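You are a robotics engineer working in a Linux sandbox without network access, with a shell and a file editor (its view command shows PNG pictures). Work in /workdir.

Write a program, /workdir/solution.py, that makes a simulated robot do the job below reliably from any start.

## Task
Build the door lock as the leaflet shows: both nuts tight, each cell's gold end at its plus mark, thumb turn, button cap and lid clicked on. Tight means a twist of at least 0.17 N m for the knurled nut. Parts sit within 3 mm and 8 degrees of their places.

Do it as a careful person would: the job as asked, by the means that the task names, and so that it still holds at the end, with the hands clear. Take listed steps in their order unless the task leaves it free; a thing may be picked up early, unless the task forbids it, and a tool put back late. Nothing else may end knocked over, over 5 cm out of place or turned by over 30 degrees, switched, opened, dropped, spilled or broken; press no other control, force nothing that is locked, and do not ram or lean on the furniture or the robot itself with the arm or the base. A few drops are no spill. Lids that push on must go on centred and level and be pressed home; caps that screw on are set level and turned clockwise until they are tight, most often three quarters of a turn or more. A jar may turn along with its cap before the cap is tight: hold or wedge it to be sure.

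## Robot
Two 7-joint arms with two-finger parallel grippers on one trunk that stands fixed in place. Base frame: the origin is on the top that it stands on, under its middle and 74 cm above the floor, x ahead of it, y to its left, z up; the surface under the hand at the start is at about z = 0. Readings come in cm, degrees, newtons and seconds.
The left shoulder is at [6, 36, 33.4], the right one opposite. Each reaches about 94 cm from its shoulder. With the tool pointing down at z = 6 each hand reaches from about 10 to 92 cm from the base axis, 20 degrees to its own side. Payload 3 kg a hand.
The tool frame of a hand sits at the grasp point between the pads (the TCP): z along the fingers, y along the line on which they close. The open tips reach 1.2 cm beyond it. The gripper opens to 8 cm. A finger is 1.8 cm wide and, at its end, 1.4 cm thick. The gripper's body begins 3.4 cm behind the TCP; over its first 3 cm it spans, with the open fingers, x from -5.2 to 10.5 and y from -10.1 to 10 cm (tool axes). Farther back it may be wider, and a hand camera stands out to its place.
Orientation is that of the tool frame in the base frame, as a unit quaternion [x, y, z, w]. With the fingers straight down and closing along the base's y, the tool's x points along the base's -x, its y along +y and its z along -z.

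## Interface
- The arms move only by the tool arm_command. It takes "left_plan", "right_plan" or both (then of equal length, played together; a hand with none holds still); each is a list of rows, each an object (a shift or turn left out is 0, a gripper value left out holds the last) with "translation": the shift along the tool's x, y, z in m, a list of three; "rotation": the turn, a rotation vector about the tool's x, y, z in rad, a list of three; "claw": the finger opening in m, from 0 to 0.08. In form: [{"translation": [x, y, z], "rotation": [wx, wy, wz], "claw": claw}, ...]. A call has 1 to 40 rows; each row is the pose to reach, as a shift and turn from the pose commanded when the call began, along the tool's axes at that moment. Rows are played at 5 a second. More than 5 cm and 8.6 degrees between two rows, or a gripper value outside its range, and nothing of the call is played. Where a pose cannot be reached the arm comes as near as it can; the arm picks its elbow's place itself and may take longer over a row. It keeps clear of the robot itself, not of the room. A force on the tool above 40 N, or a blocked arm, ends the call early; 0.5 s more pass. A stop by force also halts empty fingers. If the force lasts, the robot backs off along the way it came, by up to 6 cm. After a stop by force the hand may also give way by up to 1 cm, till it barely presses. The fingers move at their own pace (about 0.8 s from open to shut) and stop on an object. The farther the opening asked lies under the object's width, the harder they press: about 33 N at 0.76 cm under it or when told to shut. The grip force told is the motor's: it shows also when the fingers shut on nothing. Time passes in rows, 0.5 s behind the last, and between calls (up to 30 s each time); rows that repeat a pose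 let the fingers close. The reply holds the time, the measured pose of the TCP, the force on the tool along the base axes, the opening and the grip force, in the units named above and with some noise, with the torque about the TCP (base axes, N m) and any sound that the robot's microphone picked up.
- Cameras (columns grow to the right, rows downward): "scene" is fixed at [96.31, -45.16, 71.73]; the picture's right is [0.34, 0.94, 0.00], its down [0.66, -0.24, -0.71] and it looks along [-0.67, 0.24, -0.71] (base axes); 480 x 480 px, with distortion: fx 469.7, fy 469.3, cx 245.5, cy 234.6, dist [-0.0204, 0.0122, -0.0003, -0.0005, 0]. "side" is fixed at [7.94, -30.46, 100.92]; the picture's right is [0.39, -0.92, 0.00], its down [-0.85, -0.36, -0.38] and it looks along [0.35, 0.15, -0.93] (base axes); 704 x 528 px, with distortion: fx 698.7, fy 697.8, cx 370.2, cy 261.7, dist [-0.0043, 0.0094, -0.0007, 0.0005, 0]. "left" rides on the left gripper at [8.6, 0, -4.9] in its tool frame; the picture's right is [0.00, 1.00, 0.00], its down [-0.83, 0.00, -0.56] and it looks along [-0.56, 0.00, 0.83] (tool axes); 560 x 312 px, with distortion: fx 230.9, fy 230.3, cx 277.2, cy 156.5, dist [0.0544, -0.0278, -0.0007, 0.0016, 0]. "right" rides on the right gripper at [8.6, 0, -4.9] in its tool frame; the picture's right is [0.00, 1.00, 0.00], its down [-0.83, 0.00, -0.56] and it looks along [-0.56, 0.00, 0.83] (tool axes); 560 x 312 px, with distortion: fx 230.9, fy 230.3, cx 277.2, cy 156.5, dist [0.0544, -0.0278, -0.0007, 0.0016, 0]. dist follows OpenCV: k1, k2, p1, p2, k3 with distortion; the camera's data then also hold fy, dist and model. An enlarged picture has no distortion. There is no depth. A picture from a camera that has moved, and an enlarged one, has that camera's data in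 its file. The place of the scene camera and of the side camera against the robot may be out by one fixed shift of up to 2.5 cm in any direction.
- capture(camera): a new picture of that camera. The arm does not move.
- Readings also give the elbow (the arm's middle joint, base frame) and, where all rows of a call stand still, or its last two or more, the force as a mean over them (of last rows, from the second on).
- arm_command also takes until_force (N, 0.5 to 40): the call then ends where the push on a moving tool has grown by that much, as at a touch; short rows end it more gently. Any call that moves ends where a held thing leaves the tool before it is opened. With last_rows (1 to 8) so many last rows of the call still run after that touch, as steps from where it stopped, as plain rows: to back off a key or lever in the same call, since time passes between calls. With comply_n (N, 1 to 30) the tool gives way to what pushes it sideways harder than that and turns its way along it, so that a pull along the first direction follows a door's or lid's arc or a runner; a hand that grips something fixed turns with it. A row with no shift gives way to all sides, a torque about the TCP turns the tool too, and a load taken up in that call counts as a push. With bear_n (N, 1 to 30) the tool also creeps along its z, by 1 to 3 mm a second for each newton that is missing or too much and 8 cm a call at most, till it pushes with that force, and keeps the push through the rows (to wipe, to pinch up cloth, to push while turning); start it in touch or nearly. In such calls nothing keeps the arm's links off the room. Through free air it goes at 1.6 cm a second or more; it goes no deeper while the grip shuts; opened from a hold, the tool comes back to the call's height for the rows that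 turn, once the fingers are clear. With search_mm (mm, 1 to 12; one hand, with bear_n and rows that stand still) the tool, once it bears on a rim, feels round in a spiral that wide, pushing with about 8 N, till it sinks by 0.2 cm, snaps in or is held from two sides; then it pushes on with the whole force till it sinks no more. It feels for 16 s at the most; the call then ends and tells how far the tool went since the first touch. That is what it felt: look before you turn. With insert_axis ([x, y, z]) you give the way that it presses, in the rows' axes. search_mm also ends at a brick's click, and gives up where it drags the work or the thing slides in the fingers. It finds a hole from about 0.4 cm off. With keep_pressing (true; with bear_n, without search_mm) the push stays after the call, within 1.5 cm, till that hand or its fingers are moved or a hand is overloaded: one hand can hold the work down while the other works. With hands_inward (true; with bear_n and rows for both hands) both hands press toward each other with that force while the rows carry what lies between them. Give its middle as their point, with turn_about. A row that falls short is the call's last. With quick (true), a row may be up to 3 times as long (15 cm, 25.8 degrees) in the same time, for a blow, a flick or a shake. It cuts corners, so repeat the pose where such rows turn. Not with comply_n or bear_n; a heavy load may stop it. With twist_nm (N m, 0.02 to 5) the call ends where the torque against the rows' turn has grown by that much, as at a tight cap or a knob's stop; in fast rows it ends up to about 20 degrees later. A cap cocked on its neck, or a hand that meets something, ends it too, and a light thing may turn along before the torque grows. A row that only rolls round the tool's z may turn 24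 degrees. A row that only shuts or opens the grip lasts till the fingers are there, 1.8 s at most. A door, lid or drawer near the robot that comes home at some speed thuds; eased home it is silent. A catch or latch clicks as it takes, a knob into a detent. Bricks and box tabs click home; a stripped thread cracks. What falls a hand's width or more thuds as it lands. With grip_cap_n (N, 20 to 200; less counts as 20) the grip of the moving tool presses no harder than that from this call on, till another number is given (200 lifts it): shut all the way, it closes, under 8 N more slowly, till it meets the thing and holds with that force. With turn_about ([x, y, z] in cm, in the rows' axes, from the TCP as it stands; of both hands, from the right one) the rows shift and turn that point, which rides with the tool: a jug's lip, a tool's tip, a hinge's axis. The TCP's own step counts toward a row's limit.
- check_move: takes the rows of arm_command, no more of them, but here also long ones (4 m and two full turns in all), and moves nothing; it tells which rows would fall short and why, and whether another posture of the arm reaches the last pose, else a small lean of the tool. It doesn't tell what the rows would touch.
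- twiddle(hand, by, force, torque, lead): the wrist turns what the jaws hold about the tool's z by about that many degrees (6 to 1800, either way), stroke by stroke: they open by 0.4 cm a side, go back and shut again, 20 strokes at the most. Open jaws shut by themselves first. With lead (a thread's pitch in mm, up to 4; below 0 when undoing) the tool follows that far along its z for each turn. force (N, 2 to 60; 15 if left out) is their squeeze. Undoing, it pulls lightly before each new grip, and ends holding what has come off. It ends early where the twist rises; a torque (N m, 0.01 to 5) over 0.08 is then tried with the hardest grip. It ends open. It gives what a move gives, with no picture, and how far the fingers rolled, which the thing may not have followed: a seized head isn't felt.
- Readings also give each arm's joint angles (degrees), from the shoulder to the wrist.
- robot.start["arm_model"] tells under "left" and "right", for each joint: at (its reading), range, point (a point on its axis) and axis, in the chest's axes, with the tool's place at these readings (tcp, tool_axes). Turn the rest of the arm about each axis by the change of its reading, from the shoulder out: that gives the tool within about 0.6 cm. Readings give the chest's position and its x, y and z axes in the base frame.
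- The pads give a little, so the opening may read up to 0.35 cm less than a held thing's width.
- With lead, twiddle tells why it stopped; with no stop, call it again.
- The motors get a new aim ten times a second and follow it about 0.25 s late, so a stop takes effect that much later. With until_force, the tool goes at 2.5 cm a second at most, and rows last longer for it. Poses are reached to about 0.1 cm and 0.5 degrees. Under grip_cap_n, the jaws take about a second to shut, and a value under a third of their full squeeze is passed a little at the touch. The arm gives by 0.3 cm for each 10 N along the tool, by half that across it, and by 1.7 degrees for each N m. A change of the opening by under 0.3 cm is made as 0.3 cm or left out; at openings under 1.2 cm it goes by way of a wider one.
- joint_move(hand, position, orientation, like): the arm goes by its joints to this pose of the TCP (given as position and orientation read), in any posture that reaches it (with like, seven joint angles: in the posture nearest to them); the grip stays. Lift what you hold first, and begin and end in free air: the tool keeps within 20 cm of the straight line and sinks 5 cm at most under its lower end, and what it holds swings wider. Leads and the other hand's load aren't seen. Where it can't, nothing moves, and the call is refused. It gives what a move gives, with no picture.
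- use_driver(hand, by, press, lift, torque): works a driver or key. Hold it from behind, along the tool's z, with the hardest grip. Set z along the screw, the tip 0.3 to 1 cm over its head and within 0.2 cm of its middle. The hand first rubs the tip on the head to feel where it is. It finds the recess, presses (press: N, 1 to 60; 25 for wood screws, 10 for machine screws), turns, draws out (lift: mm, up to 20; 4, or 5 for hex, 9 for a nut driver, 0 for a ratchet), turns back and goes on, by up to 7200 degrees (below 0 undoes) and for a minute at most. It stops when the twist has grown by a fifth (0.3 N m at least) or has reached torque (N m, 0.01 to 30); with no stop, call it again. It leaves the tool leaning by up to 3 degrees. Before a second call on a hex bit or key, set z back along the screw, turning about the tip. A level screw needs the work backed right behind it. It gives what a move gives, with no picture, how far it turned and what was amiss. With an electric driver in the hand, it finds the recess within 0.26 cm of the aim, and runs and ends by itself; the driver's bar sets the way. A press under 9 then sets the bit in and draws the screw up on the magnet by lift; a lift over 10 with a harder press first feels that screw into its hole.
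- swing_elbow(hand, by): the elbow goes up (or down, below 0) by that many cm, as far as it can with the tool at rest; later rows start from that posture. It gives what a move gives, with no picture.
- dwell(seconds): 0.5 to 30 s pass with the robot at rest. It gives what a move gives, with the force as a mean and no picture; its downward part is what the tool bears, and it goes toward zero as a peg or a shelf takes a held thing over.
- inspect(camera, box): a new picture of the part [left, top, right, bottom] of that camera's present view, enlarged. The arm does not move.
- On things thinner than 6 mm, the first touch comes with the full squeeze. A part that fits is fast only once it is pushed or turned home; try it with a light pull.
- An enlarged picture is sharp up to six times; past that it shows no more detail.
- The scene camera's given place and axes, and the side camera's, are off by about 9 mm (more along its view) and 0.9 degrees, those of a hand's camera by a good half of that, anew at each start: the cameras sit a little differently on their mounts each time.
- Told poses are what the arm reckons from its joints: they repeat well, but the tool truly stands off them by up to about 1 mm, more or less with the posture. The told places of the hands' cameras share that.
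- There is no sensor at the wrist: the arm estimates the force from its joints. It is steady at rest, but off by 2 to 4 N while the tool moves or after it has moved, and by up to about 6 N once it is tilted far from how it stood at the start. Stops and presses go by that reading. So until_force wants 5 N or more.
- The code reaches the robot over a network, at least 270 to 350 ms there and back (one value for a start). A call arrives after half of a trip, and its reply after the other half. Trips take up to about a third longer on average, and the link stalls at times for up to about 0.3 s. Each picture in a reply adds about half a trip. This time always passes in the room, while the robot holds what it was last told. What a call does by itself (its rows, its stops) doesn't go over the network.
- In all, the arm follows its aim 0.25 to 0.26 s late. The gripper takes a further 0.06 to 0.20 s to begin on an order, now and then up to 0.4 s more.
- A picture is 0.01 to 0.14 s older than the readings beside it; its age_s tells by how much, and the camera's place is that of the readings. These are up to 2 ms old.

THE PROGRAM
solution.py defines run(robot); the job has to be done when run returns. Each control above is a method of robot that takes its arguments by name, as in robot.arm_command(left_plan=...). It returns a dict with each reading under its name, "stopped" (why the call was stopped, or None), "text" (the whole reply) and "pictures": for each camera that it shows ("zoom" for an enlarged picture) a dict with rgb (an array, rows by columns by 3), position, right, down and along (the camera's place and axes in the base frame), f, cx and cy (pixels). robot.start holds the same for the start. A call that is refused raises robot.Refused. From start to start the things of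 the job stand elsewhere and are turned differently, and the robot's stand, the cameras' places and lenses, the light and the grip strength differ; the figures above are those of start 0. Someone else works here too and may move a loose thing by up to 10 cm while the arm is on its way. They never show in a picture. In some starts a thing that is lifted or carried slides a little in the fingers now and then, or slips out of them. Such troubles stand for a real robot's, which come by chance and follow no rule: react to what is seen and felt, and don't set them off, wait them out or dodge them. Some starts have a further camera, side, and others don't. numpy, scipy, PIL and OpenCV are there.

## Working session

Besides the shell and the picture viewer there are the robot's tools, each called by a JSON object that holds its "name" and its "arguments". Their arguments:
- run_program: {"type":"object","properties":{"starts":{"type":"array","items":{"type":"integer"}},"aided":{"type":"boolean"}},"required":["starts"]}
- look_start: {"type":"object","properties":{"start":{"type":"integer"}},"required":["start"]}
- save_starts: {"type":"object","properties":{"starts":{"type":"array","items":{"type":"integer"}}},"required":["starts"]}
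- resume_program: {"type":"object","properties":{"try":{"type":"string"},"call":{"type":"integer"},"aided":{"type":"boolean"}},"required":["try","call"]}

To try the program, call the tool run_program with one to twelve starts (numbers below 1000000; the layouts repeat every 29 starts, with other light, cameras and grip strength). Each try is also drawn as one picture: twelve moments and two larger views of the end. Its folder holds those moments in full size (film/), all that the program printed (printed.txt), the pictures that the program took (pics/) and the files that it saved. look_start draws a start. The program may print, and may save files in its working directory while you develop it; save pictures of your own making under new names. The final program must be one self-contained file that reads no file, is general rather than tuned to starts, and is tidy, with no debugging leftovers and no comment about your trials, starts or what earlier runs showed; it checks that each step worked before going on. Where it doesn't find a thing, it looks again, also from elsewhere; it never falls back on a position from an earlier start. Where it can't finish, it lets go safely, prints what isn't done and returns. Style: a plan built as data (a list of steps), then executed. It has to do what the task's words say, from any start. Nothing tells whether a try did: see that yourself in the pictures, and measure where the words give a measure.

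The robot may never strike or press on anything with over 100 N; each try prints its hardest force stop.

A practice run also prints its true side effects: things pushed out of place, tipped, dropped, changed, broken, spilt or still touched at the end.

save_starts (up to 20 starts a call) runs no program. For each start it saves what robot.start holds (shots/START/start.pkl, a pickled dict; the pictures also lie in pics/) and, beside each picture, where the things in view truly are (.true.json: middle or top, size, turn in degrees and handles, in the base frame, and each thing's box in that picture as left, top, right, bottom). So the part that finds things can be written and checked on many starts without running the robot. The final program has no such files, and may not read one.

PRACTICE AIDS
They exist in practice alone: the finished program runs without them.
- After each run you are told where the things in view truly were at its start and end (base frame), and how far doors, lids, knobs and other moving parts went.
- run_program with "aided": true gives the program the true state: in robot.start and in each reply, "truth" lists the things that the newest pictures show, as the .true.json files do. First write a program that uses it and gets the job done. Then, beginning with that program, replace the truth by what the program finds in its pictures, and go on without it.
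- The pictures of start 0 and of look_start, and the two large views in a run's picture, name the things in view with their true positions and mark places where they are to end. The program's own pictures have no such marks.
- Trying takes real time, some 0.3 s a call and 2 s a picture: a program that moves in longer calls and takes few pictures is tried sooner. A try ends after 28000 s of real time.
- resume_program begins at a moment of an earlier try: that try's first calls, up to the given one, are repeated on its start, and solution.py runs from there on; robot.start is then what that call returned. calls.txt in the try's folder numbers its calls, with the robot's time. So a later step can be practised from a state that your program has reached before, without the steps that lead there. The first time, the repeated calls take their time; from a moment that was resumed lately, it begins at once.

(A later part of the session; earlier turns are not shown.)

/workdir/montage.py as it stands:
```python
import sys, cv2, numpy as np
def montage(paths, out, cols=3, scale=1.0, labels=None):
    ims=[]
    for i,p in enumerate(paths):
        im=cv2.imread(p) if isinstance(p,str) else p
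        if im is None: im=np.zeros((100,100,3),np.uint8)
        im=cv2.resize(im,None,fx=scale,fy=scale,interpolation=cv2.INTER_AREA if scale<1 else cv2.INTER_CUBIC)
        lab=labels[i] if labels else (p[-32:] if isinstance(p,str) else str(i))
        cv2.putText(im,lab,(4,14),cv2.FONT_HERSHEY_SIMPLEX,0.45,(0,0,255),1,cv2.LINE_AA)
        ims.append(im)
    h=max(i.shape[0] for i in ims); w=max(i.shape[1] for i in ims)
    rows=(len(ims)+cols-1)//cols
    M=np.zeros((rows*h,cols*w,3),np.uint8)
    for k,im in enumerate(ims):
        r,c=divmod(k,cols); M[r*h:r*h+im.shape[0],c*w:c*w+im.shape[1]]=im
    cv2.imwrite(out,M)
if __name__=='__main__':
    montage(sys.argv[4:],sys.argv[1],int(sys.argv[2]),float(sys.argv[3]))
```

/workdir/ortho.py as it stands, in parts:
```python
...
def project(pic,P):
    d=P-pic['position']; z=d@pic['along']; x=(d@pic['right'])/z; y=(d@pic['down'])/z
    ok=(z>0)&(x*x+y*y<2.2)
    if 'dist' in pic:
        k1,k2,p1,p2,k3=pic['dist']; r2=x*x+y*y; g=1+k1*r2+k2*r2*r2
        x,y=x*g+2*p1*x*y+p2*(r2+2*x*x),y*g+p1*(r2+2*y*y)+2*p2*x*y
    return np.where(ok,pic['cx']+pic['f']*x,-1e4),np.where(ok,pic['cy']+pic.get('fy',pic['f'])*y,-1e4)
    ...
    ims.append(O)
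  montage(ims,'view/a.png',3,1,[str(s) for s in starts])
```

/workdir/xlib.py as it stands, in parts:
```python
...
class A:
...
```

```bash
cd /workdir; cat > src/a_geom.py <<'EOF'
"""Builds the door lock of the leaflet with two arms and their hand cameras.

Lengths are in cm and angles in degrees unless a name says otherwise. A pose is a 4 x 4 matrix.
"""
import itertools
from dataclasses import dataclass, field

import cv2
import numpy as np
from scipy import ndimage
from scipy.spatial import ConvexHull
from scipy.spatial.transform import Rotation


# ---------------------------------------------------------------- poses

def pose(xyz=(0, 0, 0), yaw=0.0):
    """A shift and a turn about z."""
    c, s = np.cos(np.radians(yaw)), np.sin(np.radians(yaw))
    return np.array([[c, -s, 0, xyz[0]], [s, c, 0, xyz[1]], [0, 0, 1, xyz[2]], [0, 0, 0, 1.0]])


def shift(x=0.0, y=0.0, z=0.0):
    return pose((x, y, z))


def twist(v):
    """The pose given by three shifts and a rotation vector."""
    T = pose(v[:3])
    T[:3, :3] = cv2.Rodrigues(np.radians(np.array(v[3:6], float)))[0]
    return T


def turn(x=0.0, y=0.0, z=0.0):
    return twist([0, 0, 0, x, y, z])


def untwist(T):
    return np.r_[T[:3, 3], Rotation.from_matrix(T[:3, :3]).as_rotvec(degrees=True)]


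def inv(T):
    out = np.eye(4)
    out[:3, :3] = T[:3, :3].T
    out[:3, 3] = -T[:3, :3].T @ T[:3, 3]
    return out


def apply(T, points):
    return np.asarray(points, float) @ T[:3, :3].T + T[:3, 3]


def yaw_of(T):
    return np.degrees(np.arctan2(T[1, 0], T[0, 0]))


def wrap(angle, period=360.0):
    return (angle + period / 2) % period - period / 2


def norm(v, axis=-1):
    return np.sqrt(np.sum(np.square(v), axis=axis))


# ---------------------------------------------------------------- shapes

class Solid:
    """A convex piece of one colour. A flat one is a mark on a face that looks along `facing`."""

    def __init__(self, points, colour, facing=None):
        self.points = np.array(points, float)
        self.colour = colour
        self.facing = None if facing is None else np.array(facing, float)
        self._planes = None

    @property
    def planes(self):
        if self._planes is None:
            self._planes = np.unique(ConvexHull(self.points).equations.round(5), axis=0)
        return self._planes

    def moved(self, T):
        facing = None if self.facing is None else T[:3, :3] @ self.facing
        return Solid(apply(T, self.points), self.colour, facing)


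def circle(x, y, z, r, n=28):
    a = np.arange(n) * 2 * np.pi / n
    r = r * (1 + (np.pi / n) ** 2 / 3)
    return np.c_[x + r * np.cos(a), y + r * np.sin(a), np.full(n, z, float)]


def block(x, y, z, colour, bevel=0.0):
    """A box between the limits x, y and z, with its edges rounded by `bevel`."""
    inner = np.array(list(itertools.product(*[(lo + bevel, hi - bevel) for lo, hi in (x, y, z)])))
    if not bevel:
        return Solid(inner, colour)
    out = np.sign(inner - inner.mean(0))
    ways = np.array([w for w in itertools.product((0, 1), repeat=3) if any(w)], float)
    ways /= norm(ways)[:, None]
    return Solid((inner[:, None] + bevel * out[:, None] * ways).reshape(-1, 3), colour)


def rod(x, y, z, r, colour, bevel=0.0):
    """An upright cylinder between the heights z, with its top edge cut by `bevel`."""
    rings = [circle(x, y, z[0], r), circle(x, y, z[1] - bevel, r)]
    return Solid(np.vstack(rings + ([circle(x, y, z[1], r - bevel)] if bevel else [])), colour)


def disc(x, y, z, r, colour):
    return Solid(circle(x, y, z, r), colour, (0, 0, 1))


def patch(x, y, z, colour):
    return Solid([(u, v, z) for u in x for v in y], colour, (0, 0, 1))


def placed(solids, T):
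    return [s.moved(T) for s in solids]


def blocked(eye, points, solids):
    """Which of the points are hidden from the eye by any of the solids."""
    rays = points - eye
    lengths = norm(rays)
    hidden = np.zeros(len(points), bool)
    for s in solids:
        if s.facing is not None:
            continue
        middle = s.points.mean(0) - eye
        reach = np.max(norm(s.points - eye - middle))
        near = np.flatnonzero((middle @ middle - (rays @ middle / lengths) ** 2 < reach ** 2) & ~hidden)
        if len(near):
            rate = rays[near] @ s.planes[:, :3].T
            gap = -(s.planes[:, :3] @ eye + s.planes[:, 3] + 0.008)
            t = gap / np.where(np.abs(rate) < 1e-9, 1e-9, rate)
            enter = np.where(rate < -1e-9, t, 0).max(1)
            hidden[near] = enter < np.where(rate < -1e-9, 1, t).min(1).clip(None, 1)
    return hidden


# ---------------------------------------------------------------- pictures

class Picture:
    """A picture with the model of its camera. `at` is the camera's pose: x right, y down, z ahead."""

    def __init__(self, data, at=None):
        self.rgb = data['rgb']
        self.height, self.width = self.rgb.shape[:2]
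        self.focal = np.array([data['f'], data.get('fy', data['f'])], float)
        self.centre = np.array([data['cx'], data['cy']], float)
        self.dist = np.array(data.get('dist', np.zeros(5)), float)
        self.told = pose(data['position'])
        axes = np.column_stack([data['right'], data['down'], data['along']])
        self.told[:3, :3] = Rotation.from_matrix(axes).as_matrix()
        self.at = self.told if at is None else at
        self._tone = None

    @property
    def tone(self):
        """The picture with its dark tones spread, for finding edges."""
        if self._tone is None:
            self._tone = cv2.GaussianBlur(np.sqrt(self.rgb.astype(np.float32) + 12), (0, 0), 0.7)
        return self._tone

    def pixels(self, local):
        """Where points in the camera's own frame show."""
        xy = local[..., :2] / np.maximum(local[..., 2:], 1e-2)
        if self.dist.any():
            k1, k2, p1, p2, _ = self.dist
            x, y = xy[..., 0].clip(-3, 3), xy[..., 1].clip(-3, 3)
            r2 = np.minimum(x * x + y * y, 2.3)
            gain = 1 + k1 * r2 + k2 * r2 * r2
            xy = np.stack([x * gain + 2 * p1 * x * y + p2 * (r2 + 2 * x * x),
                           y * gain + 2 * p2 * x * y + p1 * (r2 + 2 * y * y)], -1)
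        return xy * self.focal + self.centre - 0.5

    def project(self, points):
        return self.pixels(apply(inv(self.at), points))

    def inside(self, uv, border=0):
        return np.all((uv >= border) & (uv <= [self.width - 1 - border, self.height - 1 - border]), axis=-1)

    def on_level(self, uv, z):
        """The points at height z that show at these pixels."""
        K = np.array([[self.focal[0], 0, self.centre[0] - 0.5], [0, self.focal[1], self.centre[1] - 0.5], [0, 0, 1]])
        xy = cv2.undistortPoints(np.array(uv, float).reshape(-1, 1, 2), K, self.dist)[:, 0]
        rays = np.c_[xy, np.ones(len(xy))] @ self.at[:3, :3].T
        return self.at[:3, 3] + rays * ((z - self.at[2, 3]) / np.minimum(rays[:, 2], -1e-3))[:, None]


def sample(image, uv):
    return cv2.remap(image, uv[..., 0].astype(np.float32), uv[..., 1].astype(np.float32), cv2.INTER_LINEAR,
                     borderMode=cv2.BORDER_REPLICATE)
EOF
cat > dev.py <<'EOF'
import pickle,cv2,numpy as np,glob,sys
exec(open('/workdir/src/a_geom.py').read())
from montage import montage
def samples(pic,solids,T,step=5,others=()):
    """dev version: returns (solid idx,i,j,t), normals"""
    V=inv(pic.at)@T; eye=inv(V)[:3,3]; out=[];P=[];N=[]
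    for k,s in enumerate(solids):
        if s.facing is not None and (eye-s.points[0])@s.facing<0.15*norm(eye-s.points[0]): continue
        loc=apply(V,s.points)
        if loc[:,2].min()<1: continue
        uv=pic.pixels(loc); i=cv2.convexHull((loc[:,:2]/loc[:,2:]*1000).astype('f4'),returnPoints=False)[:,0]; j=np.roll(i,-1)
        d=uv[j]-uv[i]; L=norm(d); cum=np.r_[0,np.cumsum(L)]
        at=np.arange(step/2,cum[-1],step); e=np.searchsorted(cum,at)-1; t=(at-cum[e])/L[e]
        n=np.c_[d[e,1],-d[e,0]]/L[e,None]
        out.append(np.c_[np.full(len(e),k),i[e],j[e],t]); N.append(n); P.append(s.points[i[e]]*(1-t[:,None])+s.points[j[e]]*t[:,None])
    out=np.vstack(out);N=np.vstack(N);P=np.vstack(P)
    uv=pic.pixels(apply(V,P)); ok=pic.inside(uv,3)
    ok[ok]=~blocked(eye,P[ok],list(solids)+list(others))
    return out[ok],N[ok],uv[ok]
def where(solids,idx):
    off=np.r_[0,np.cumsum([len(s.points) for s in solids])]; A=np.vstack([s.points for s in solids])
    k=idx[:,0].astype(int); t=idx[:,3:4]
    return A[off[k]+idx[:,1].astype(int)]*(1-t)+A[off[k]+idx[:,2].astype(int)]*t
def measure(pic,uv,n,reach):
    s=np.arange(-reach-1.5,reach+1.51,0.5); tg=np.c_[-n[:,1],n[:,0]]
    prof=sum(sample(pic.tone,(uv+k*tg)[:,None]+s[None,:,None]*n[:,None]) for k in(-1,0,1))/3
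    g=norm(prof[:,4:]-prof[:,:-4]); s=s[2:-2]
    peak=(g[:,1:-1]>=g[:,:-2])&(g[:,1:-1]>g[:,2:])
    k=np.argmax(g[:,1:-1]*peak*np.exp(-0.5*(s[1:-1]/reach)**2*2),1)+1; r=np.arange(len(k))
    a,b,c=g[r,k-1],g[r,k],g[r,k+1]
    return s[k]+0.25*(a-c)/np.minimum(a-2*b+c,-1e-6)*peak[r,k-1],b*peak[r,k-1]
def overlay(pic,solids,T,k=2,gain=1.0,step=4):
    im=cv2.resize((255*(pic.rgb[...,::-1]/255.)**gain).astype('u1'),None,fx=k,fy=k,interpolation=cv2.INTER_CUBIC)
    idx,n,uv=samples(pic,solids,T,step)
    for p in uv: cv2.circle(im,(int(((p[0]+.5)*k-.5)*16),int(((p[1]+.5)*k-.5)*16)),10,(255,0,255),-1,cv2.LINE_AA,4)
    return im
def toolpose(read,h):
    T=pose(read[h+'_position']); T[:3,:3]=Rotation.from_quat(read[h+'_orientation']).as_matrix(); return T
def bundle(pics,build,params,free,setcam,reaches,prior={},step=5,verbose=True):
    """build(params)->(solids,T); setcam(params,k)->camera pose"""
    for reach in reaches:
        solids,T=build(params); obs=[]
        for k,p in enumerate(pics):
            p.at=setcam(params,k); idx,n,uv=samples(p,solids,T,step)
            if len(uv)==0: obs.append(None); continue
            rp=max(1.5,reach*p.focal[0]/norm(p.at[:3,3]-T[:3,3]))
            d,g=measure(p,uv,n,rp); ok=g>0.5
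            obs.append((idx[ok],n[ok],uv[ok]+d[ok,None]*n[ok],np.minimum(g[ok]/2,1),rp))
        def res(q):
            so,T=build(q)
            return np.concatenate([((p.pixels(apply(inv(setcam(q,k))@T,where(so,o[0])))-o[2])*o[1]).sum(1) for k,(p,o) in enumerate(zip(pics,obs)) if o])
        r=res(params); J=np.array([(res({**params,f:params[f]+1e-3})-r)/1e-3 for f in free]).T
        w0=np.concatenate([o[3] for o in obs if o]); sc=np.concatenate([np.full(len(o[3]),max(.5,o[4]/4)) for o in obs if o])
        x=np.zeros(len(free)); pw=np.array([1/prior[f][1]**2 if f in prior else 0 for f in free]); p0=np.array([prior[f][0]-params[f] if f in prior else 0 for f in free])
        for it in range(6):
            w=w0/(1+((r+J@x)/sc)**2)**2
            H=J.T@(J*w[:,None])+np.diag(pw+3); x=np.linalg.solve(H,-J.T@(w*r)+pw*p0)
        for f,v in zip(free,x): params[f]+=v
        if verbose: print('reach',reach,'n',len(r),'median px',np.median(np.abs(r+J@x)).round(3))
    for k,p in enumerate(pics): p.at=setcam(params,k)
    return params
EOF
cat > fitplate.py <<'EOF'
from dev import *
L=pickle.load(open('runs/006_start1/log.pkl','rb'))[:29]
pics=[Picture(l['pic']) for l in L]
view=np.cumsum([l['box'] is None for l in L])-1
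P=dict(px=31.0,py=-23.7,pyaw=-90,pz=0,sx0=-13.3,sx1=13.7,sy=7.5,sz=.8,scx0=-12.3,scx1=12.7,scy=6.5,scr=.4,scz=.9,lx=10.8,ly=6,lz=1.1,
 hx0=-10.15,hx1=-2.6,hy=3.0,hyi=2.65,hz=2.2,hdz=1.8,c0=-9.1,cp=1.8,pl0=.9,pl1=2.5,plw=.7,plz=1.15,rx=6.85,ry=4.27,ro=1.05,ri=.73,rz=1.5,
 mx0=-.74,mx1=2.75,my0=1.92,my1=4.48,mt=.3,ml=.9,mz=1.6,bx0=-.3,bx1=2.9,by0=-2.28,by1=-1.68,bz=1.6,p0x=-.62,p1x=3.2,ppy=-4.42,pr=.4,pzs=1.6,ppr=.15,ppz=2.2,
 dx=6.44,dy=-2.38,dr=.3,dz=2.0,gx0=9.1,gx1=10.1,gyi=1.05,gyo=1.35,gz=1.7,
 ax=-.75,ay=.6,Bx=9.42,By=4.14,ar=.45,az=4.2,atr=.3,atz=5.5,Sx=4.23,Sy=1.0,Sr=.6,Sz=1.6,Str=.3,Stz=6.2,qx=7.15,qy=1.74,qr=.5,qz=1.6,qtr=.25,qtz=3.2,bev=.08)
for k in range(6): P[f'm{k}']=0
for v in range(6):
    for k in range(6): P[f'v{v}_{k}']=0
def build(q):
    g=type('o',(),q); z=g.lz
    S=[block((g.sx0,g.sx1),(-g.sy,g.sy),(0,g.sz),'a',.1),block((-g.lx,g.lx),(-g.ly,g.ly),(g.sz,z),'a')]
    S+=[rod(x,y,(g.sz,g.scz),g.scr,'a') for x in(g.scx0,g.scx1) for y in(-g.scy,g.scy)]
    for s in(-1,1):
        S.append(Solid([(x,s*y,zz) for x in(g.hx0,g.hx1) for y,zz in((g.hy,z),(g.hy,g.hz),(g.hyi,z),(g.hyi,g.hz-.3))],'k'))
        S.append(block((g.gx0,g.gx1),sorted((g.dy+s*g.gyi,g.dy+s*g.gyo)),(z,g.gz),'a'))
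    S+=[block((g.hx0,g.hx0+.3),(-g.hyi,g.hyi),(z,g.hdz),'k'),block((g.hx1-.3,g.hx1),(-g.hyi,g.hyi),(z,g.hdz),'k')]
    S+=[block((g.c0+(k+.5)*g.cp-.15,g.c0+(k+.5)*g.cp+.15),(-g.hyi,g.hyi),(z,g.hdz),'k') for k in range(3)]
    S+=[patch((g.c0+k*g.cp-g.plw,g.c0+k*g.cp+g.plw),((-1)**k*g.pl0,(-1)**k*g.pl1),g.plz,'g') for k in range(4)]
    S+=[rod(g.rx,g.ry,(z,g.rz),g.ro,'k'),disc(g.rx,g.ry,g.rz,g.ri,'a')]
    for x,s in((g.mx0,1),(g.mx1,-1)):
        S.append(block(sorted((x,x+s*g.mt)),(g.my0,g.my1),(z,g.mz),'k'))
        S+=[block(sorted((x+s*g.mt,x+s*g.ml)),y,(z,g.mz),'k') for y in((g.my0,g.my0+g.mt),(g.my1-g.mt,g.my1))]
    S.append(block((g.bx0,g.bx1),(g.by0,g.by1),(z,g.bz),'k'))
    for x in(g.p0x,g.p1x): S+=[rod(x,g.ppy,(z,g.pzs),g.pr,'g'),rod(x,g.ppy,(g.pzs,g.ppz),g.ppr,'g',.05)]
    def post(x,y,z0,z1,r): return [rod(x,y,(z0,z1),r,'a',g.bev),disc(x,y,z1,r-g.bev,'a')]
    S+=post(g.dx,g.dy,z,g.dz,g.dr)
    for x,y in((g.ax,g.ay),(g.Bx,g.By)): S+=[rod(x,y,(z,g.az),g.ar,'a')]+post(x,y,g.az,g.atz,g.atr)
    S+=[rod(g.Sx,g.Sy,(z,g.Sz),g.Sr,'a')]+post(g.Sx,g.Sy,g.Sz,g.Stz,g.Str)+[rod(g.qx,g.qy,(z,g.qz),g.qr,'a')]+post(g.qx,g.qy,g.qz,g.qtz,g.qtr)
    return S,pose((g.px,g.py,g.pz),g.pyaw)
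NOM=np.eye(4); a=np.arctan2(.5623,.8269); NOM[:3,:3]=np.array([[0,1,0],[-np.cos(a),0,-np.sin(a)],[-np.sin(a),0,np.cos(a)]]).T; NOM[:3,3]=[8.6,0,-4.9]
MODE='cam'
def setcam(q,k):
    base=pics[k].told if MODE=='cam' else toolpose(L[k]['read'],'right')@NOM
    return base@twist([q[f'm{i}']+q[f'v{view[k]}_{i}'] for i in range(6)])
if __name__=='__main__':
    fixed=['px','py','pyaw']+[f'm{k}' for k in range(6)]
    bundle(pics,build,P,fixed,setcam,[1,1,.8,.6,.4,.3])
    print({k:round(P[k],3) for k in fixed})
    pickle.dump(P,open('plate0.pkl','wb'))
    S,T=build(P)
    montage([overlay(pics[i],S,T,1.7) for i in(10,17,18,3)],'view/a.png',2)
EOF
python3 fitplate.py
```

```text
reach 1 n 19351 median px 6.782
reach 1 n 20451 median px 6.465
reach 0.8 n 20746 median px 4.674
reach 0.6 n 19930 median px 3.919
reach 0.4 n 18225 median px 2.737
reach 0.3 n 16949 median px 2.137
{'px': np.float64(30.678), 'py': np.float64(-23.94), 'pyaw': np.float64(-90.159), 'm0': np.float64(-0.163), 'm1': np.float64(-0.05), 'm2': np.float64(0.91), 'm3': np.float64(0.238), 'm4': np.float64(0.695), 'm5': np.float64(-0.201)}
```

View /workdir/view/a.png

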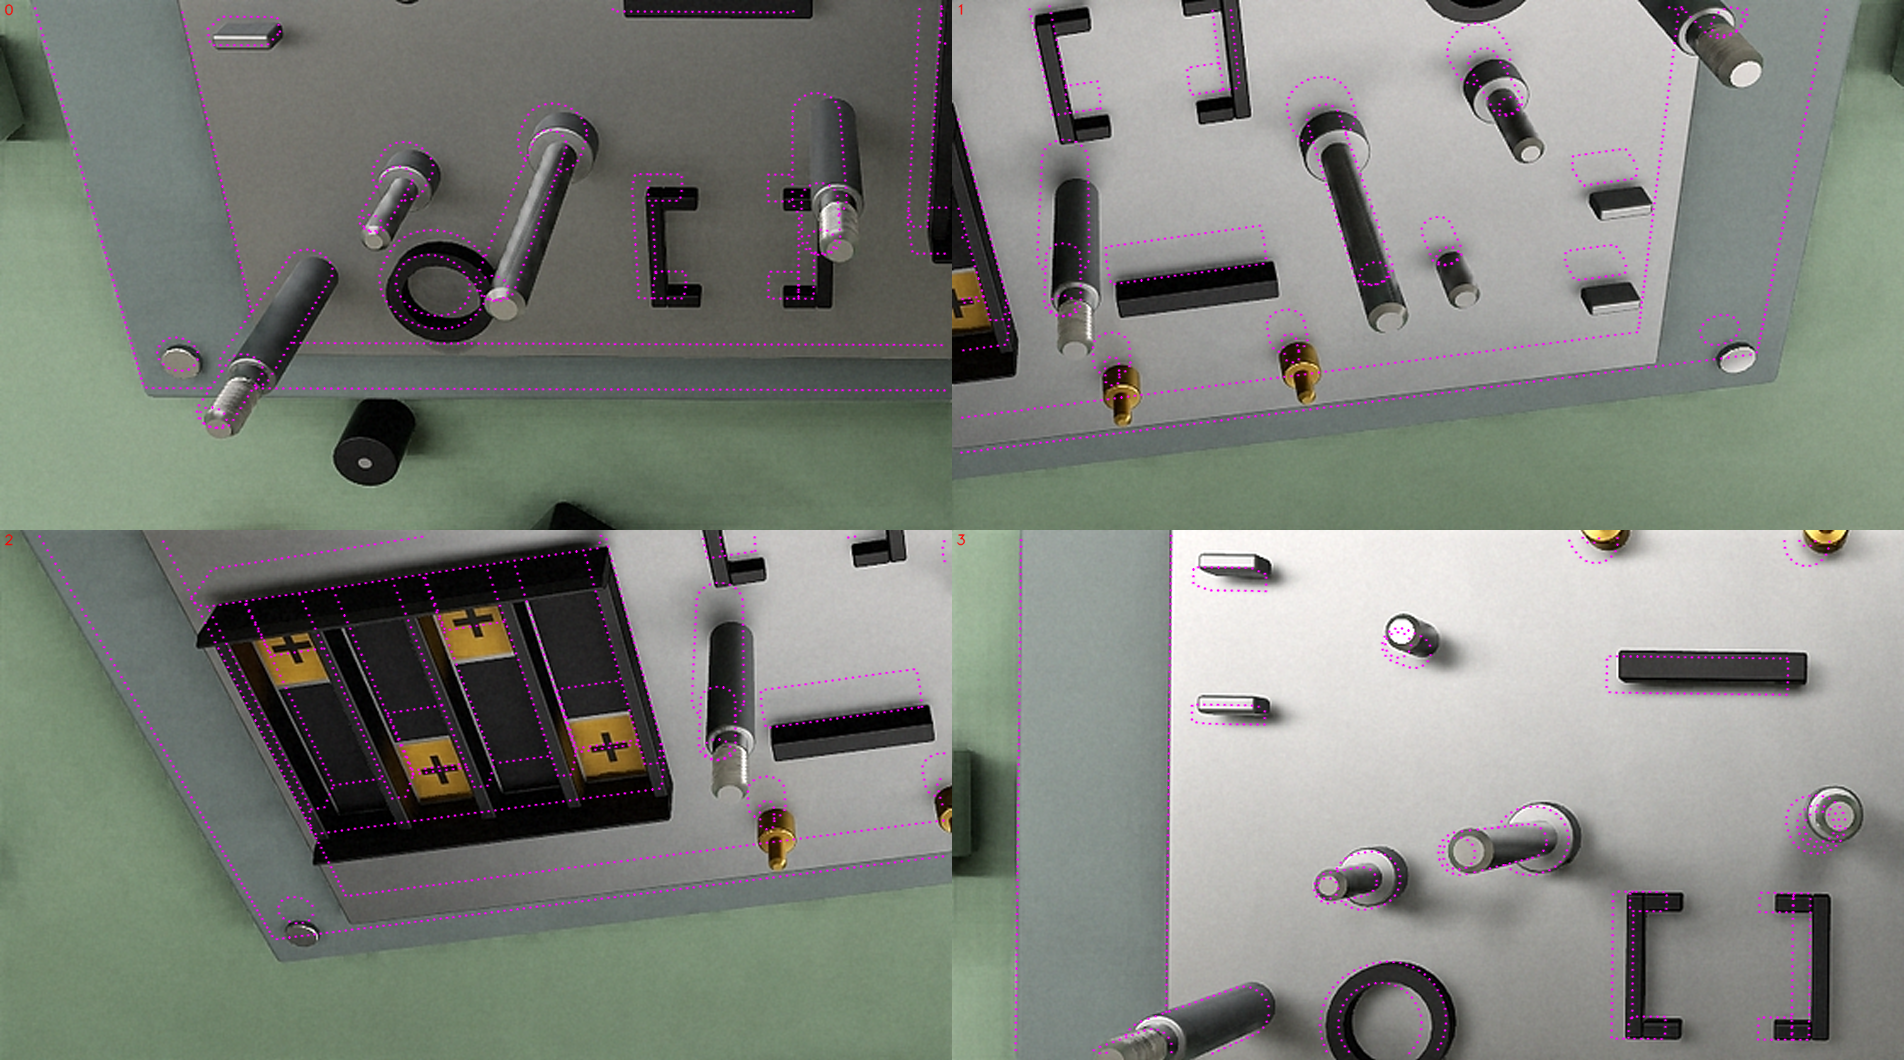

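```bash
cd /workdir; cat > fitplate2.py <<'EOF'
from fitplate import *
from scipy.optimize import least_squares
pts={10:dict(s11=(181,361),B=(219,425),S=(504,306),q=(374,238),A=(840,249),R=(441,297)),
17:dict(s10=(1737-952,358),B=(1745-952,73),S=(1389-952,319),q=(1531-952,153),A=(1074-952,349),D=(1465-952,295),p0=(1123-952,420),p1=(1305-952,397)),
18:dict(s00=(301,935-530),A=(729,793-530),p0=(779,862-530),c0=(292,648-530),c1=(439,769-530),c2=(472,621-530),c3=(608,747-530)),
3:dict(q=(1327-952,886-530),S=(1467-952,851-530),A=(1838-952,816-530),D=(1400-952,629-530))}
pts={k:{n:np.array(v)/1.7 for n,v in d.items()} for k,d in pts.items()}
# from the 0.7x montage
for k,d in {1:dict(s10=(440-392,47),D=(577-392,140),p1=(659-392,92),p0=(752-392,93)),2:dict(s00=(1109-784,57),p0=(840-784,93),c3=(911-784,163),c1=(996-784,164)),
 5:dict(s11=(46,370-218),R=(180,324-218),B=(64,338-218)),6:dict(s01=(714-392,373-218),c2=(562-392,266-218),c0=(647-392,268-218)),8:dict(s10=(1199-1176,253-218)),9:dict(s00=(1918-1568,259-218),c3=(1690-1568,375-218),c1=(1776-1568,375-218)),
 11:dict(s01=(692-392,587-436),c2=(569-392,511-436),c0=(648-392,511-436)),24:dict(s00=(1587-1568,892-872),s01=(1925-1568,898-872),c0=(1799-1568,986-872),c1=(1718-1568,1028-872)),22:dict(s10=(881-784,1027-872),s11=(1061-784,1027-872),R=(1041-784,978-872)),
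 15:dict(s01=(113,801-654),s00=(296,801-654),A=(201,723-654)),13:dict(B=(1274-1176,548-436),R=(1291-1176,587-436),q=(1349-1176,594-436),D=(1443-1176,601-436))}.items():
    pts[k]={n:np.array(v)/0.7 for n,v in d.items()}
names=sorted({n for d in pts.values() for n in d})
X0=np.array([np.mean([pics[k].on_level([d[n]],2)[0] for k,d in pts.items() if n in d],0) for n in names])
def res(x):
    X=x[6:].reshape(-1,3); r=[x[:6]*2]
    for k,d in pts.items():
        pics[k].at=pics[k].told@twist(x[:6])
        r+=[pics[k].project(X[names.index(n)])-v for n,v in d.items()]
    return np.concatenate(r)
o=least_squares(res,np.r_[np.zeros(6),X0.ravel()],loss='soft_l1'); print(o.x[:6].round(2),np.abs(o.fun).mean())
X=o.x[6:].reshape(-1,3); C=X[[names.index(n) for n in('s00','s01','s10','s11')]].mean(0); print(C)
for n,x in zip(names,X): print(n,np.round([C[1]-x[1]+.2,x[0]-C[0],x[2]],2))
EOF
python3 fitplate2.py
```

```text
[-0.29 -0.33  1.35 -0.06  0.43 -0.15] 0.5816151687505842
[ 30.42016967 -24.04818951   1.24019566]
A [-0.71  0.51  5.81]
B [9.27 3.9  5.77]
D [ 6.39 -2.43  2.46]
R [6.76 4.23 1.85]
S [4.16 0.98 6.59]
c0 [-8.95  1.81  1.65]
c1 [-7.18 -1.64  1.64]
c2 [-5.39  1.8   1.64]
c3 [-3.6  -1.64  1.66]
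p0 [-0.59 -4.27  2.86]
p1 [ 3.05 -4.27  2.87]
q [7.08 1.65 3.78]
s00 [-12.15  -6.31   1.23]
s01 [-12.1    6.41   1.26]
s10 [12.48 -6.42  1.27]
s11 [12.57  6.32  1.2 ]
```

```bash
cd /workdir; cat > fitplate3.py <<'EOF'
import fitplate
from fitplate import *
import sys
fitplate.MODE=sys.argv[1]
P.update(px=30.42,py=-23.85,pyaw=-90.2,m0=-.29,m1=-.33,m2=1.35,m3=-.06,m4=.43,m5=-.15)
for k in list(P):
    if k[0] not in 'mv' and k not in('px','py','pyaw') or k[:2] in('mx','my'):
        P[k]*=0.985
for k in P:
    if k.endswith('z') and k!='pz' or k=='pzs': P[k]+=.38
P.update(ay=.51,Bx=9.27,By=3.9,atz=5.8,Stz=6.6,qtz=3.78,ppz=2.86,pzs=2.1,plz=1.6,dz=2.46,ppy=-4.27,p1x=3.05,qy=1.65)
cam=['px','py','pyaw']+[f'm{k}' for k in range(6)]
shape=[k for k in P if k not in cam and k[0]!='v' and k not in('pz',)]
views=[k for k in P if k[0]=='v']
bundle(pics,build,P,cam,setcam,[.2,.2],step=8)
prior={k:(P[k],.05) for k in shape}
bundle(pics,build,P,cam+shape,setcam,[.2,.2,.15,.1,.1],prior,step=8)
print({k:round(float(P[k]),3) for k in cam})
prior.update({k:(0,.01 if int(k[-1])<3 else .02) for k in views})
bundle(pics,build,P,cam+shape+views,setcam,[.1,.07,.05],prior,step=8)
print(' '.join(f'{k}={P[k]:.3f}' for k in cam+shape)); print(np.array([P[k] for k in views]).reshape(-1,6).round(3))
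pickle.dump(P,open(f'plate_{sys.argv[1]}.pkl','wb'))
S,T=build(P)
montage([overlay(pics[i],S,T,1.7,.7) for i in(10,17,18,3)],'view/a.png',2)
EOF
export OMP_NUM_THREADS=1; (python3 fitplate3.py tool > o1.txt &  python3 fitplate3.py cam > o2.txt; wait); cat o1.txt o2.txt
```

```text
reach 0.2 n 12996 median px 1.164
reach 0.2 n 13302 median px 1.056
reach 0.2 n 13426 median px 0.596
reach 0.2 n 13503 median px 0.528
reach 0.15 n 13482 median px 0.483
reach 0.1 n 13397 median px 0.441
reach 0.1 n 13406 median px 0.434
{'px': 30.51, 'py': -23.818, 'pyaw': -90.371, 'm0': -0.239, 'm1': -0.275, 'm2': 1.01, 'm3': 0.005, 'm4': 0.24, 'm5': 0.026}
reach 0.1 n 13265 median px 0.317
reach 0.07 n 13048 median px 0.29
reach 0.05 n 12996 median px 0.291
px=30.505 py=-23.817 pyaw=-90.110 m0=-0.311 m1=-0.334 m2=1.170 m3=0.011 m4=0.437 m5=-0.230 sx0=-13.128 sx1=13.573 sy=7.364 sz=1.266 scx0=-12.172 scx1=12.539 scy=6.408 scr=0.422 scz=1.275 lx=10.695 ly=5.906 lz=1.597 hx0=-10.069 hx1=-2.560 hy=2.942 hyi=2.563 hz=2.605 hdz=2.232 c0=-9.016 cp=1.800 pl0=0.846 pl1=2.546 plw=0.737 plz=1.622 rx=6.780 ry=4.264 ro=1.054 ri=0.745 rz=1.954 mx0=-0.763 mx1=2.734 my0=1.956 my1=4.447 mt=0.294 ml=0.942 mz=1.951 bx0=-0.312 bx1=2.886 by0=-2.193 by1=-1.705 bz=2.150 p0x=-0.611 p1x=3.161 ppy=-4.367 pr=0.377 pzs=2.099 ppr=0.140 ppz=2.883 dx=6.367 dy=-2.392 dr=0.294 dz=2.472 gx0=8.997 gx1=9.951 gyi=1.059 gyo=1.352 gz=2.092 ax=-0.708 ay=0.498 Bx=9.301 By=4.017 ar=0.419 az=4.483 atr=0.295 atz=5.734 Sx=4.186 Sy=1.008 Sr=0.607 Sz=1.952 Str=0.293 Stz=6.563 qx=7.089 qy=1.710 qr=0.514 qz=1.975 qtr=0.245 qtz=3.757 bev=-0.002
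[[-0.034  0.032 -0.008 -0.063 -0.034  0.022]
 [ 0.007  0.002  0.018  0.008  0.007 -0.053]
 [ 0.001 -0.004  0.008  0.007 -0.006  0.023]
 [ 0.004  0.     0.007 -0.011 -0.007  0.041]
 [-0.002 -0.004 -0.003  0.001  0.028 -0.061]
 [ 0.024 -0.027 -0.021  0.057  0.012  0.027]]
reach 0.2 n 13568 median px 0.955
reach 0.2 n 13629 median px 0.908
reach 0.2 n 13615 median px 0.359
reach 0.2 n 13447 median px 0.333
reach 0.15 n 12729 median px 0.312
reach 0.1 n 12549 median px 0.287
reach 0.1 n 12590 median px 0.286
{'px': 30.417, 'py': -23.857, 'pyaw': -90.141, 'm0': -0.253, 'm1': -0.329, 'm2': 1.114, 'm3': -0.049, 'm4': 0.336, 'm5': -0.266}
reach 0.1 n 12580 median px 0.239
reach 0.07 n 13026 median px 0.224
reach 0.05 n 12923 median px 0.222
px=30.416 py=-23.863 pyaw=-90.060 m0=-0.274 m1=-0.372 m2=1.271 m3=-0.043 m4=0.395 m5=-0.343 sx0=-13.125 sx1=13.575 sy=7.362 sz=1.186 scx0=-12.192 scx1=12.568 scy=6.390 scr=0.357 scz=1.261 lx=10.681 ly=5.898 lz=1.542 hx0=-10.056 hx1=-2.564 hy=2.942 hyi=2.542 hz=2.535 hdz=2.181 c0=-9.006 cp=1.796 pl0=0.846 pl1=2.503 plw=0.747 plz=1.539 rx=6.768 ry=4.243 ro=1.048 ri=0.748 rz=1.919 mx0=-0.765 mx1=2.728 my0=1.950 my1=4.440 mt=0.294 ml=0.942 mz=1.889 bx0=-0.318 bx1=2.873 by0=-2.194 by1=-1.700 bz=2.082 p0x=-0.616 p1x=3.171 ppy=-4.392 pr=0.404 pzs=2.095 ppr=0.172 ppz=2.833 dx=6.373 dy=-2.399 dr=0.302 dz=2.591 gx0=8.984 gx1=9.919 gyi=1.054 gyo=1.343 gz=2.098 ax=-0.718 ay=0.497 Bx=9.263 By=3.991 ar=0.418 az=4.555 atr=0.294 atz=5.813 Sx=4.170 Sy=1.000 Sr=0.604 Sz=2.093 Str=0.293 Stz=6.615 qx=7.068 qy=1.696 qr=0.506 qz=2.081 qtr=0.245 qtz=3.820 bev=0.097
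[[-0.007  0.031  0.022 -0.032 -0.01   0.006]
 [-0.006  0.007  0.002  0.    -0.018 -0.003]
 [ 0.004 -0.006  0.011  0.016  0.016 -0.011]
 [ 0.007  0.009 -0.012 -0.026  0.008  0.001]
 [-0.002 -0.007 -0.015 -0.007  0.002  0.001]
 [ 0.005 -0.034 -0.007  0.049  0.003  0.005]]
```

View /workdir/view/a.png

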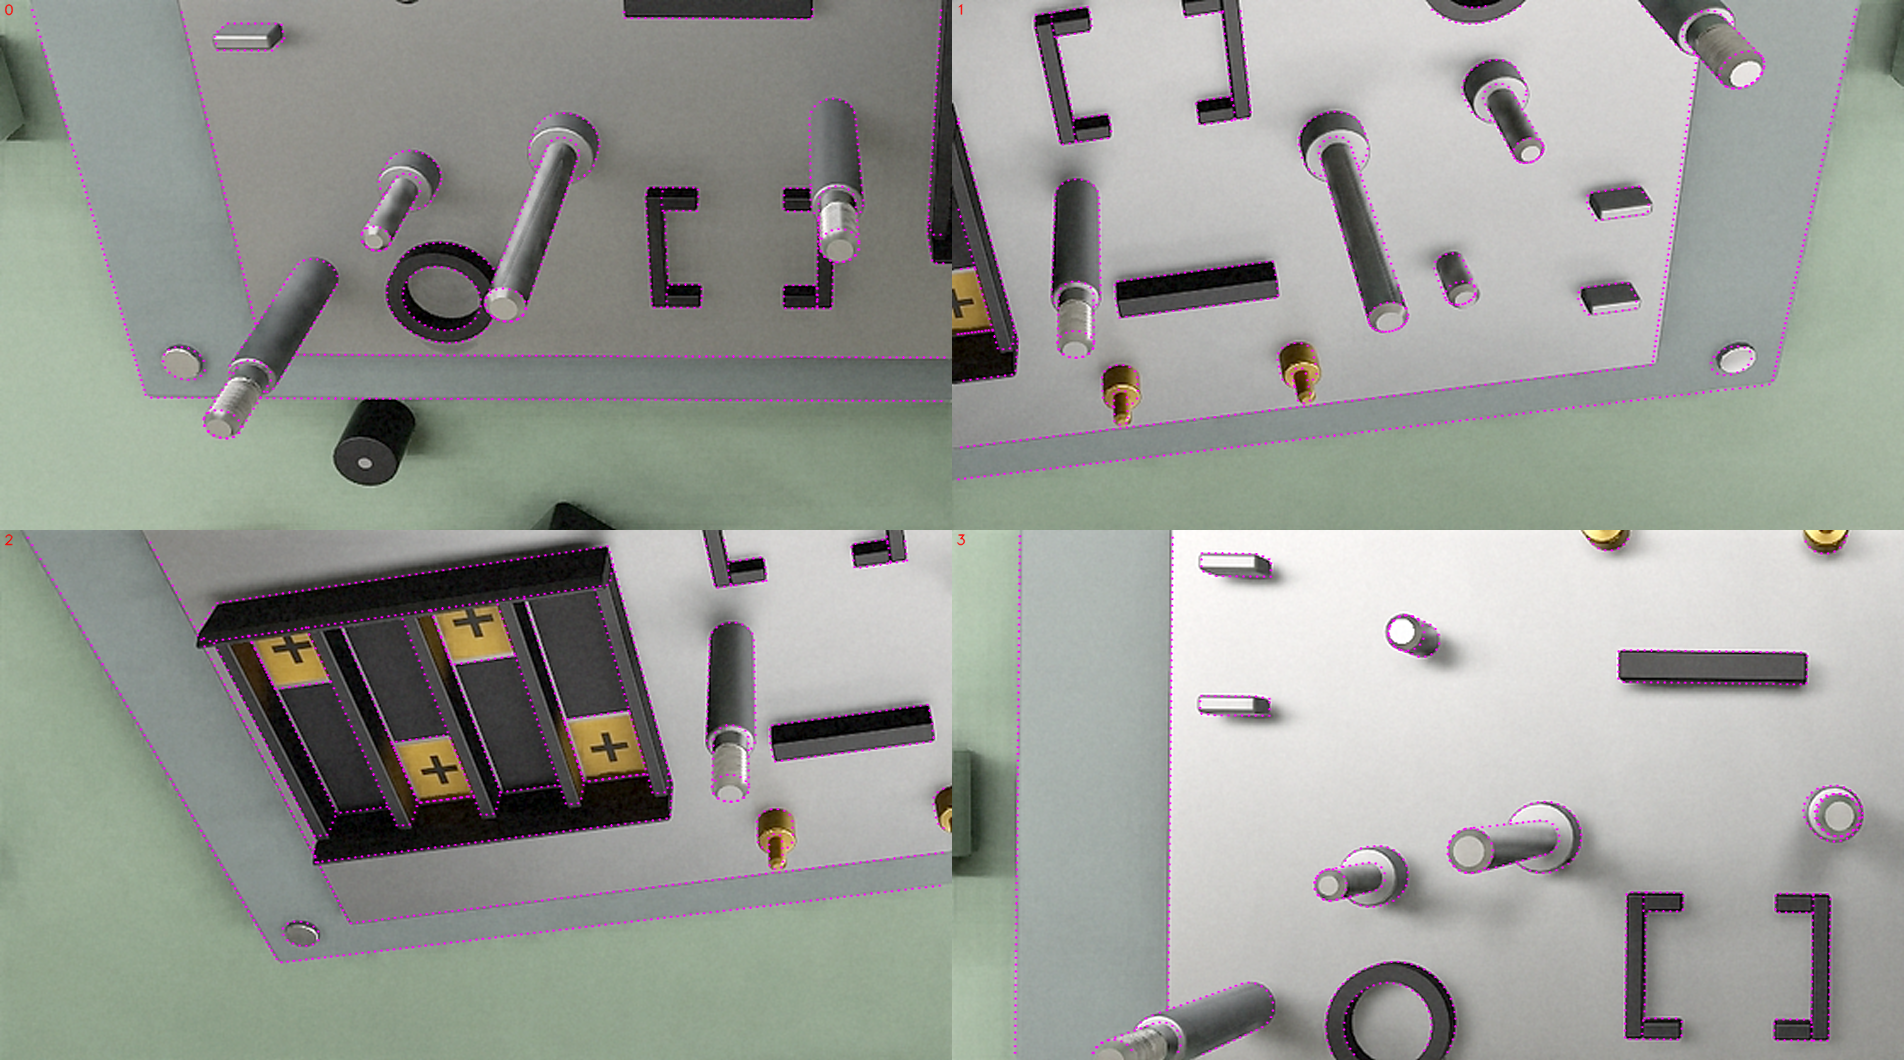

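```bash
cd /workdir
cat > src/b_arm.py <<'EOF'


# ---------------------------------------------------------------- the arms
# Joint angles are kept in the right arm's sense; the left arm reads its roll joints the other way.

HANDS = ('left', 'right')
OTHER = {'left': 'right', 'right': 'left'}
SHOULDER = {'left': np.array([6.0, 36.0, 33.4]), 'right': np.array([6.0, -36.0, 33.4])}
SENSE = {'left': np.array([-1, 1, -1, 1, -1, 1, -1.0]), 'right': np.ones(7)}
JOINT_RANGE = np.array([[-164, 164], [-99, 99], [-164, 164], [6, 174], [-164, 164], [-33, 179], [-209, 119.0]])
LIMITS = {h: np.sort(JOINT_RANGE * SENSE[h][:, None], axis=1) for h in HANDS}
LINKS = np.array([[0, 0, 0], [0, 0, 0], [0, 0, 31.6], [8.25, 0, 0], [-8.25, 0, 38.4], [0, 0, 0], [-8.8, 0, 0]])
AXES = (2, 1, 2, 1, 2, 1, 2)
TOOL_LENGTH = 20.7
POINTING_DOWN = turn(y=180)
MOUNT = shift(8.6, 0, -4.9) @ turn(y=-34.2) @ turn(z=90)
TIP = 1.2

# Spheres (x, y, z, radius) that cover each link in its own frame; the last list is in the tool frame.
LINK_SPHERES = [
    [(0, -7.3, 0, 5.8), (0, -3, 0, 5.8), (0, -4, -7, 5.6), (0, -1, -12.5, 5.6), (0, 0, -17, 5.8)],
    [(0, 7.3, 0, 5.8), (0, 3, 0, 5.8), (0, 4, 7, 5.6), (0, 1, 12.5, 5.6), (0, 0, 17, 5.8)],
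    [(0, 0, -10, 5.8), (3, 2, -4.5, 5.8), (8.25, 6, 0, 5.5), (8.25, 2, 0, 5.7)],
    [(0, -2, 0, 5.7), (0, -6, 0, 5.5), (-5.2, -2, 4.5, 5.8), (-8.25, 0, 10, 5.8)],
    [(0, 0, -23, 5.8), (0, 3, -18.5, 5.3), (0, 6.5, -14, 3.8), (0, 8.3, -10, 3.5), (0, 9.3, -6, 3.7),
     (0, 8.3, 0, 5), (0, 4.5, 0, 5.2)],
    [(0, -0.8, 0, 5.2), (-4.5, 0, -0.5, 5.2), (-8.8, 0, -4, 5), (-8.8, 0, 1, 5)],
    [(0, 0, -13, 4.8), (-6, 0, -12.3, 3), (0, 0, -7, 3.5), (0, 4, -6.7, 3.3), (0, -4, -6.7, 3.3),
     (0, 7.7, -6.3, 3), (0, -7.7, -6.3, 3), (0, 7.7, -9.5, 3), (0, -7.7, -9.5, 3),
     (-4, 0, -6, 2.5), (-4, 0, -9, 2.5), (5.3, 0, -8, 1.5), (8.6, 0, -5.6, 2.3)],
]
SPHERE_LINK = np.concatenate([[k] * len(s) for k, s in enumerate(LINK_SPHERES)])
SPHERES = np.vstack(LINK_SPHERES)
SPHERES[SPHERE_LINK == 6, 2] += TOOL_LENGTH
FOOT_SPHERES = np.array([(0, 0, 10, 5.9), (0.3, 0, 3, 6.9), (-6, 0, 5, 7.5), (-10.5, 4, 0, 5.8), (-10.5, -4, 0, 5.8)])
MAST_SPHERES = np.array([(0, 0, 2.5, 5), (2, 0, 9, 4.2), (-3, 0, 9, 4.2), (-7, 0, 9, 4)]
                        + [(0, 0, z, 2.6) for z in np.arange(14, 90, 3.5)])
STAND_SPHERES = np.vstack([MAST_SPHERES] + [FOOT_SPHERES + [*SHOULDER[h][:2], 0, 0] for h in HANDS])


def rotations(axis, angles):
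    """Rotation matrices about y (axis 1) or z (axis 2)."""
    c, s = np.cos(np.radians(angles)), np.sin(np.radians(angles))
    R = np.zeros(np.shape(angles) + (3, 3))
    i, j = (2, 0) if axis == 1 else (0, 1)
    R[..., axis, axis], R[..., i, i], R[..., j, j], R[..., j, i], R[..., i, j] = 1, c, c, s, -s
    return R


def link_frames(hand, q):
    """Axes (n, 7, 3, 3) and origins (n, 7, 3) of the links for postures q (n, 7)."""
    R, p = np.eye(3), np.tile(SHOULDER[hand], (len(q), 1))
    axes, origins = [], []
    for k in range(7):
        p = p + R @ LINKS[k]
        R = R @ rotations(AXES[k], q[:, k])
        axes.append(R)
        origins.append(p)
    return np.stack(axes, 1), np.stack(origins, 1)


def tool_pose(hand, q):
    R, p = link_frames(hand, np.array([q]))
    T = pose(p[0, 6] + TOOL_LENGTH * R[0, 6, :, 2])
    T[:3, :3] = R[0, 6]
    return T


def tool_at(xyz, yaw=0.0, lean=0.0):
    """The tool pointing down, camera behind it as seen along `yaw`, tips leant toward the camera's side."""
    return pose(xyz, yaw) @ POINTING_DOWN @ turn(y=lean)


def postures(hand, T, step=4.0):
    """All postures that give this tool pose, for rolls of the last joint `step` apart."""
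    q7 = np.tile(np.arange(*LIMITS[hand][6], step), 2)
    branch = np.repeat([1, -1], len(q7) // 2)
    R6 = T[:3, :3] @ rotations(2, -q7)
    back = SHOULDER[hand] - (apply(T, [0, 0, -TOOL_LENGTH]) - R6 @ LINKS[6])
    upper, fore = LINKS[2] + LINKS[3], LINKS[4]
    with np.errstate(invalid='ignore'):
        bend = np.arccos((norm(back) ** 2 - upper @ upper - fore @ fore) / (2 * norm(upper) * norm(fore)))
        q4 = np.degrees(bend + np.arctan2(upper[0], upper[2]) - np.arctan2(fore[0], fore[2]))
        v4 = -(rotations(1, -q4) @ upper + fore)
        v6 = np.einsum('nji,nj->ni', R6, back)
        q6 = np.degrees(branch * np.arccos(v4[:, 2] / np.hypot(v6[:, 0], v6[:, 2])) - np.arctan2(v6[:, 0], v6[:, 2]))
    v5 = np.einsum('nij,nj->ni', rotations(1, q6), v6)
    q5 = np.degrees(np.arctan2(0, v4[:, 0]) - np.arctan2(v5[:, 1], v5[:, 0]))
    R3 = R6 @ rotations(1, -q6) @ rotations(2, -q5) @ rotations(1, -q4)
    q1 = np.degrees(np.arctan2(R3[:, 1, 2], R3[:, 0, 2]))
    q2 = np.degrees(np.arccos(R3[:, 2, 2].clip(-1, 1)))
    q3 = np.degrees(np.arctan2(R3[:, 2, 1], -R3[:, 2, 0]))
    q = np.vstack([np.c_[wrap(np.c_[q1 + flip, sign * q2, q3 + flip, q4, q5, q6]), q7]
                   for sign, flip in ((1, 0), (-1, 180))])
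    return q[limit_room(hand, q) > 0]


def limit_room(hand, q):
    return np.minimum(q - LIMITS[hand][:, 0], LIMITS[hand][:, 1] - q).min(-1)


def follow(hand, q, T, steps=4):
    """The postures through which the least joint motion takes the tool straight to T."""
    start = tool_pose(hand, q)
    path = [np.array(q, float)]
    for k in range(1, steps + 1):
        goal, q = between(start, T, k / steps), path[-1].copy()
        for _ in range(3):
            R, p = (a[0] for a in link_frames(hand, q[None]))
            tcp = p[6] + TOOL_LENGTH * R[6, :, 2]
            axes = R[np.arange(7), :, AXES]
            J = np.c_[np.cross(axes, tcp - p), 30 * axes].T
            miss = np.r_[goal[:3, 3] - tcp, 30 * cv2.Rodrigues(goal[:3, :3] @ R[6].T)[0][:, 0]]
            q += np.degrees(J.T @ np.linalg.solve(J @ J.T + 0.01 * np.eye(6), miss))
        path.append(q)
    return np.array(path)


def between(A, B, share):
    return A @ twist(untwist(inv(A) @ B) * share)


def sphere_centres(hand, q):
    R, p = link_frames(hand, q)
    return np.einsum('nkij,kj->nki', R[:, SPHERE_LINK], SPHERES[:, :3]) + p[:, SPHERE_LINK]
EOF
cat > t_arm.py <<'EOF'
from dev import *
exec(open('src/b_arm.py').read())
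print(MOUNT.round(3))
def draw(pic,read,k=1):
    im=cv2.resize(pic.rgb[...,::-1],None,fx=k,fy=k)
    S=[STAND_SPHERES]+[np.c_[sphere_centres(h,np.array([read[h+'_joint angles']])*SENSE[h])[0],SPHERES[:,3]] for h in HANDS]
    for s,c in zip(S,((0,255,255),(255,0,0),(0,0,255))):
        loc=apply(inv(pic.at),s[:,:3]); uv=pic.pixels(loc)
        for p,l,r in zip(uv,loc,s[:,3]):
            if l[2]>10: cv2.circle(im,(int(p[0]*k),int(p[1]*k)),int(k*r*pic.focal[0]/l[2]),c,1,cv2.LINE_AA)
    return im
if __name__=='__main__':
    L=pickle.load(open('runs/005_start1/log.pkl','rb'))
    for l in L[:3]:
        for h in HANDS:
            q=np.array(l['read'][h+'_joint angles'])*SENSE[h]; T=tool_pose(h,q); Q=postures(h,T,1)
            print(untwist(inv(T)@toolpose(l['read'],h)).round(2),len(Q),np.abs(Q-q).max(1).min().round(2),max(np.abs(tool_pose(h,x)-T).max() for x in Q))
    ims=[]
    for s,c in((3,'side'),(16,'side'),(2,'scene'),(12,'scene')):
        d=pickle.load(open(f'shots/{s}/start.pkl','rb')); ims.append(draw(Picture(d['pictures'][c]),d,1.3 if c=='side' else 1.43))
    montage(ims,'view/a.png',2)
    ims=[draw(Picture(l['pic'],Picture(l['pic']).told@twist([-.27,-.37,1.27,0,.4,-.34])),l['read'],1.6) for l in L[:3]]
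    montage(ims,'view/b.png',2)
EOF
python3 t_arm.py
```

```text
[[ 0.    -0.827 -0.562  8.6  ]
 [ 1.     0.     0.     0.   ]
 [ 0.    -0.562  0.827 -4.9  ]
 [ 0.     0.     0.     1.   ]]
[-0.02  0.07  0.1  -0.13  0.05 -0.06] 110 0.9 1.1368683772161603e-13
[-0.   -0.03 -0.   -0.05  0.06 -0.01] 356 6.56 9.237055564881302e-14
[-0.02  0.07  0.11 -0.13  0.05 -0.06] 110 0.9 1.1368683772161603e-13
[-0.02  0.05  0.02  0.05  0.04 -0.  ] 431 0.43 6.394884621840902e-14
[-0.04  0.03 -0.01 -0.01 -0.1  -0.06] 114 0.89 7.815970093361102e-14
[ 0.04  0.    0.01 -0.02  0.05 -0.01] 476 0.78 8.526512829121202e-14
```

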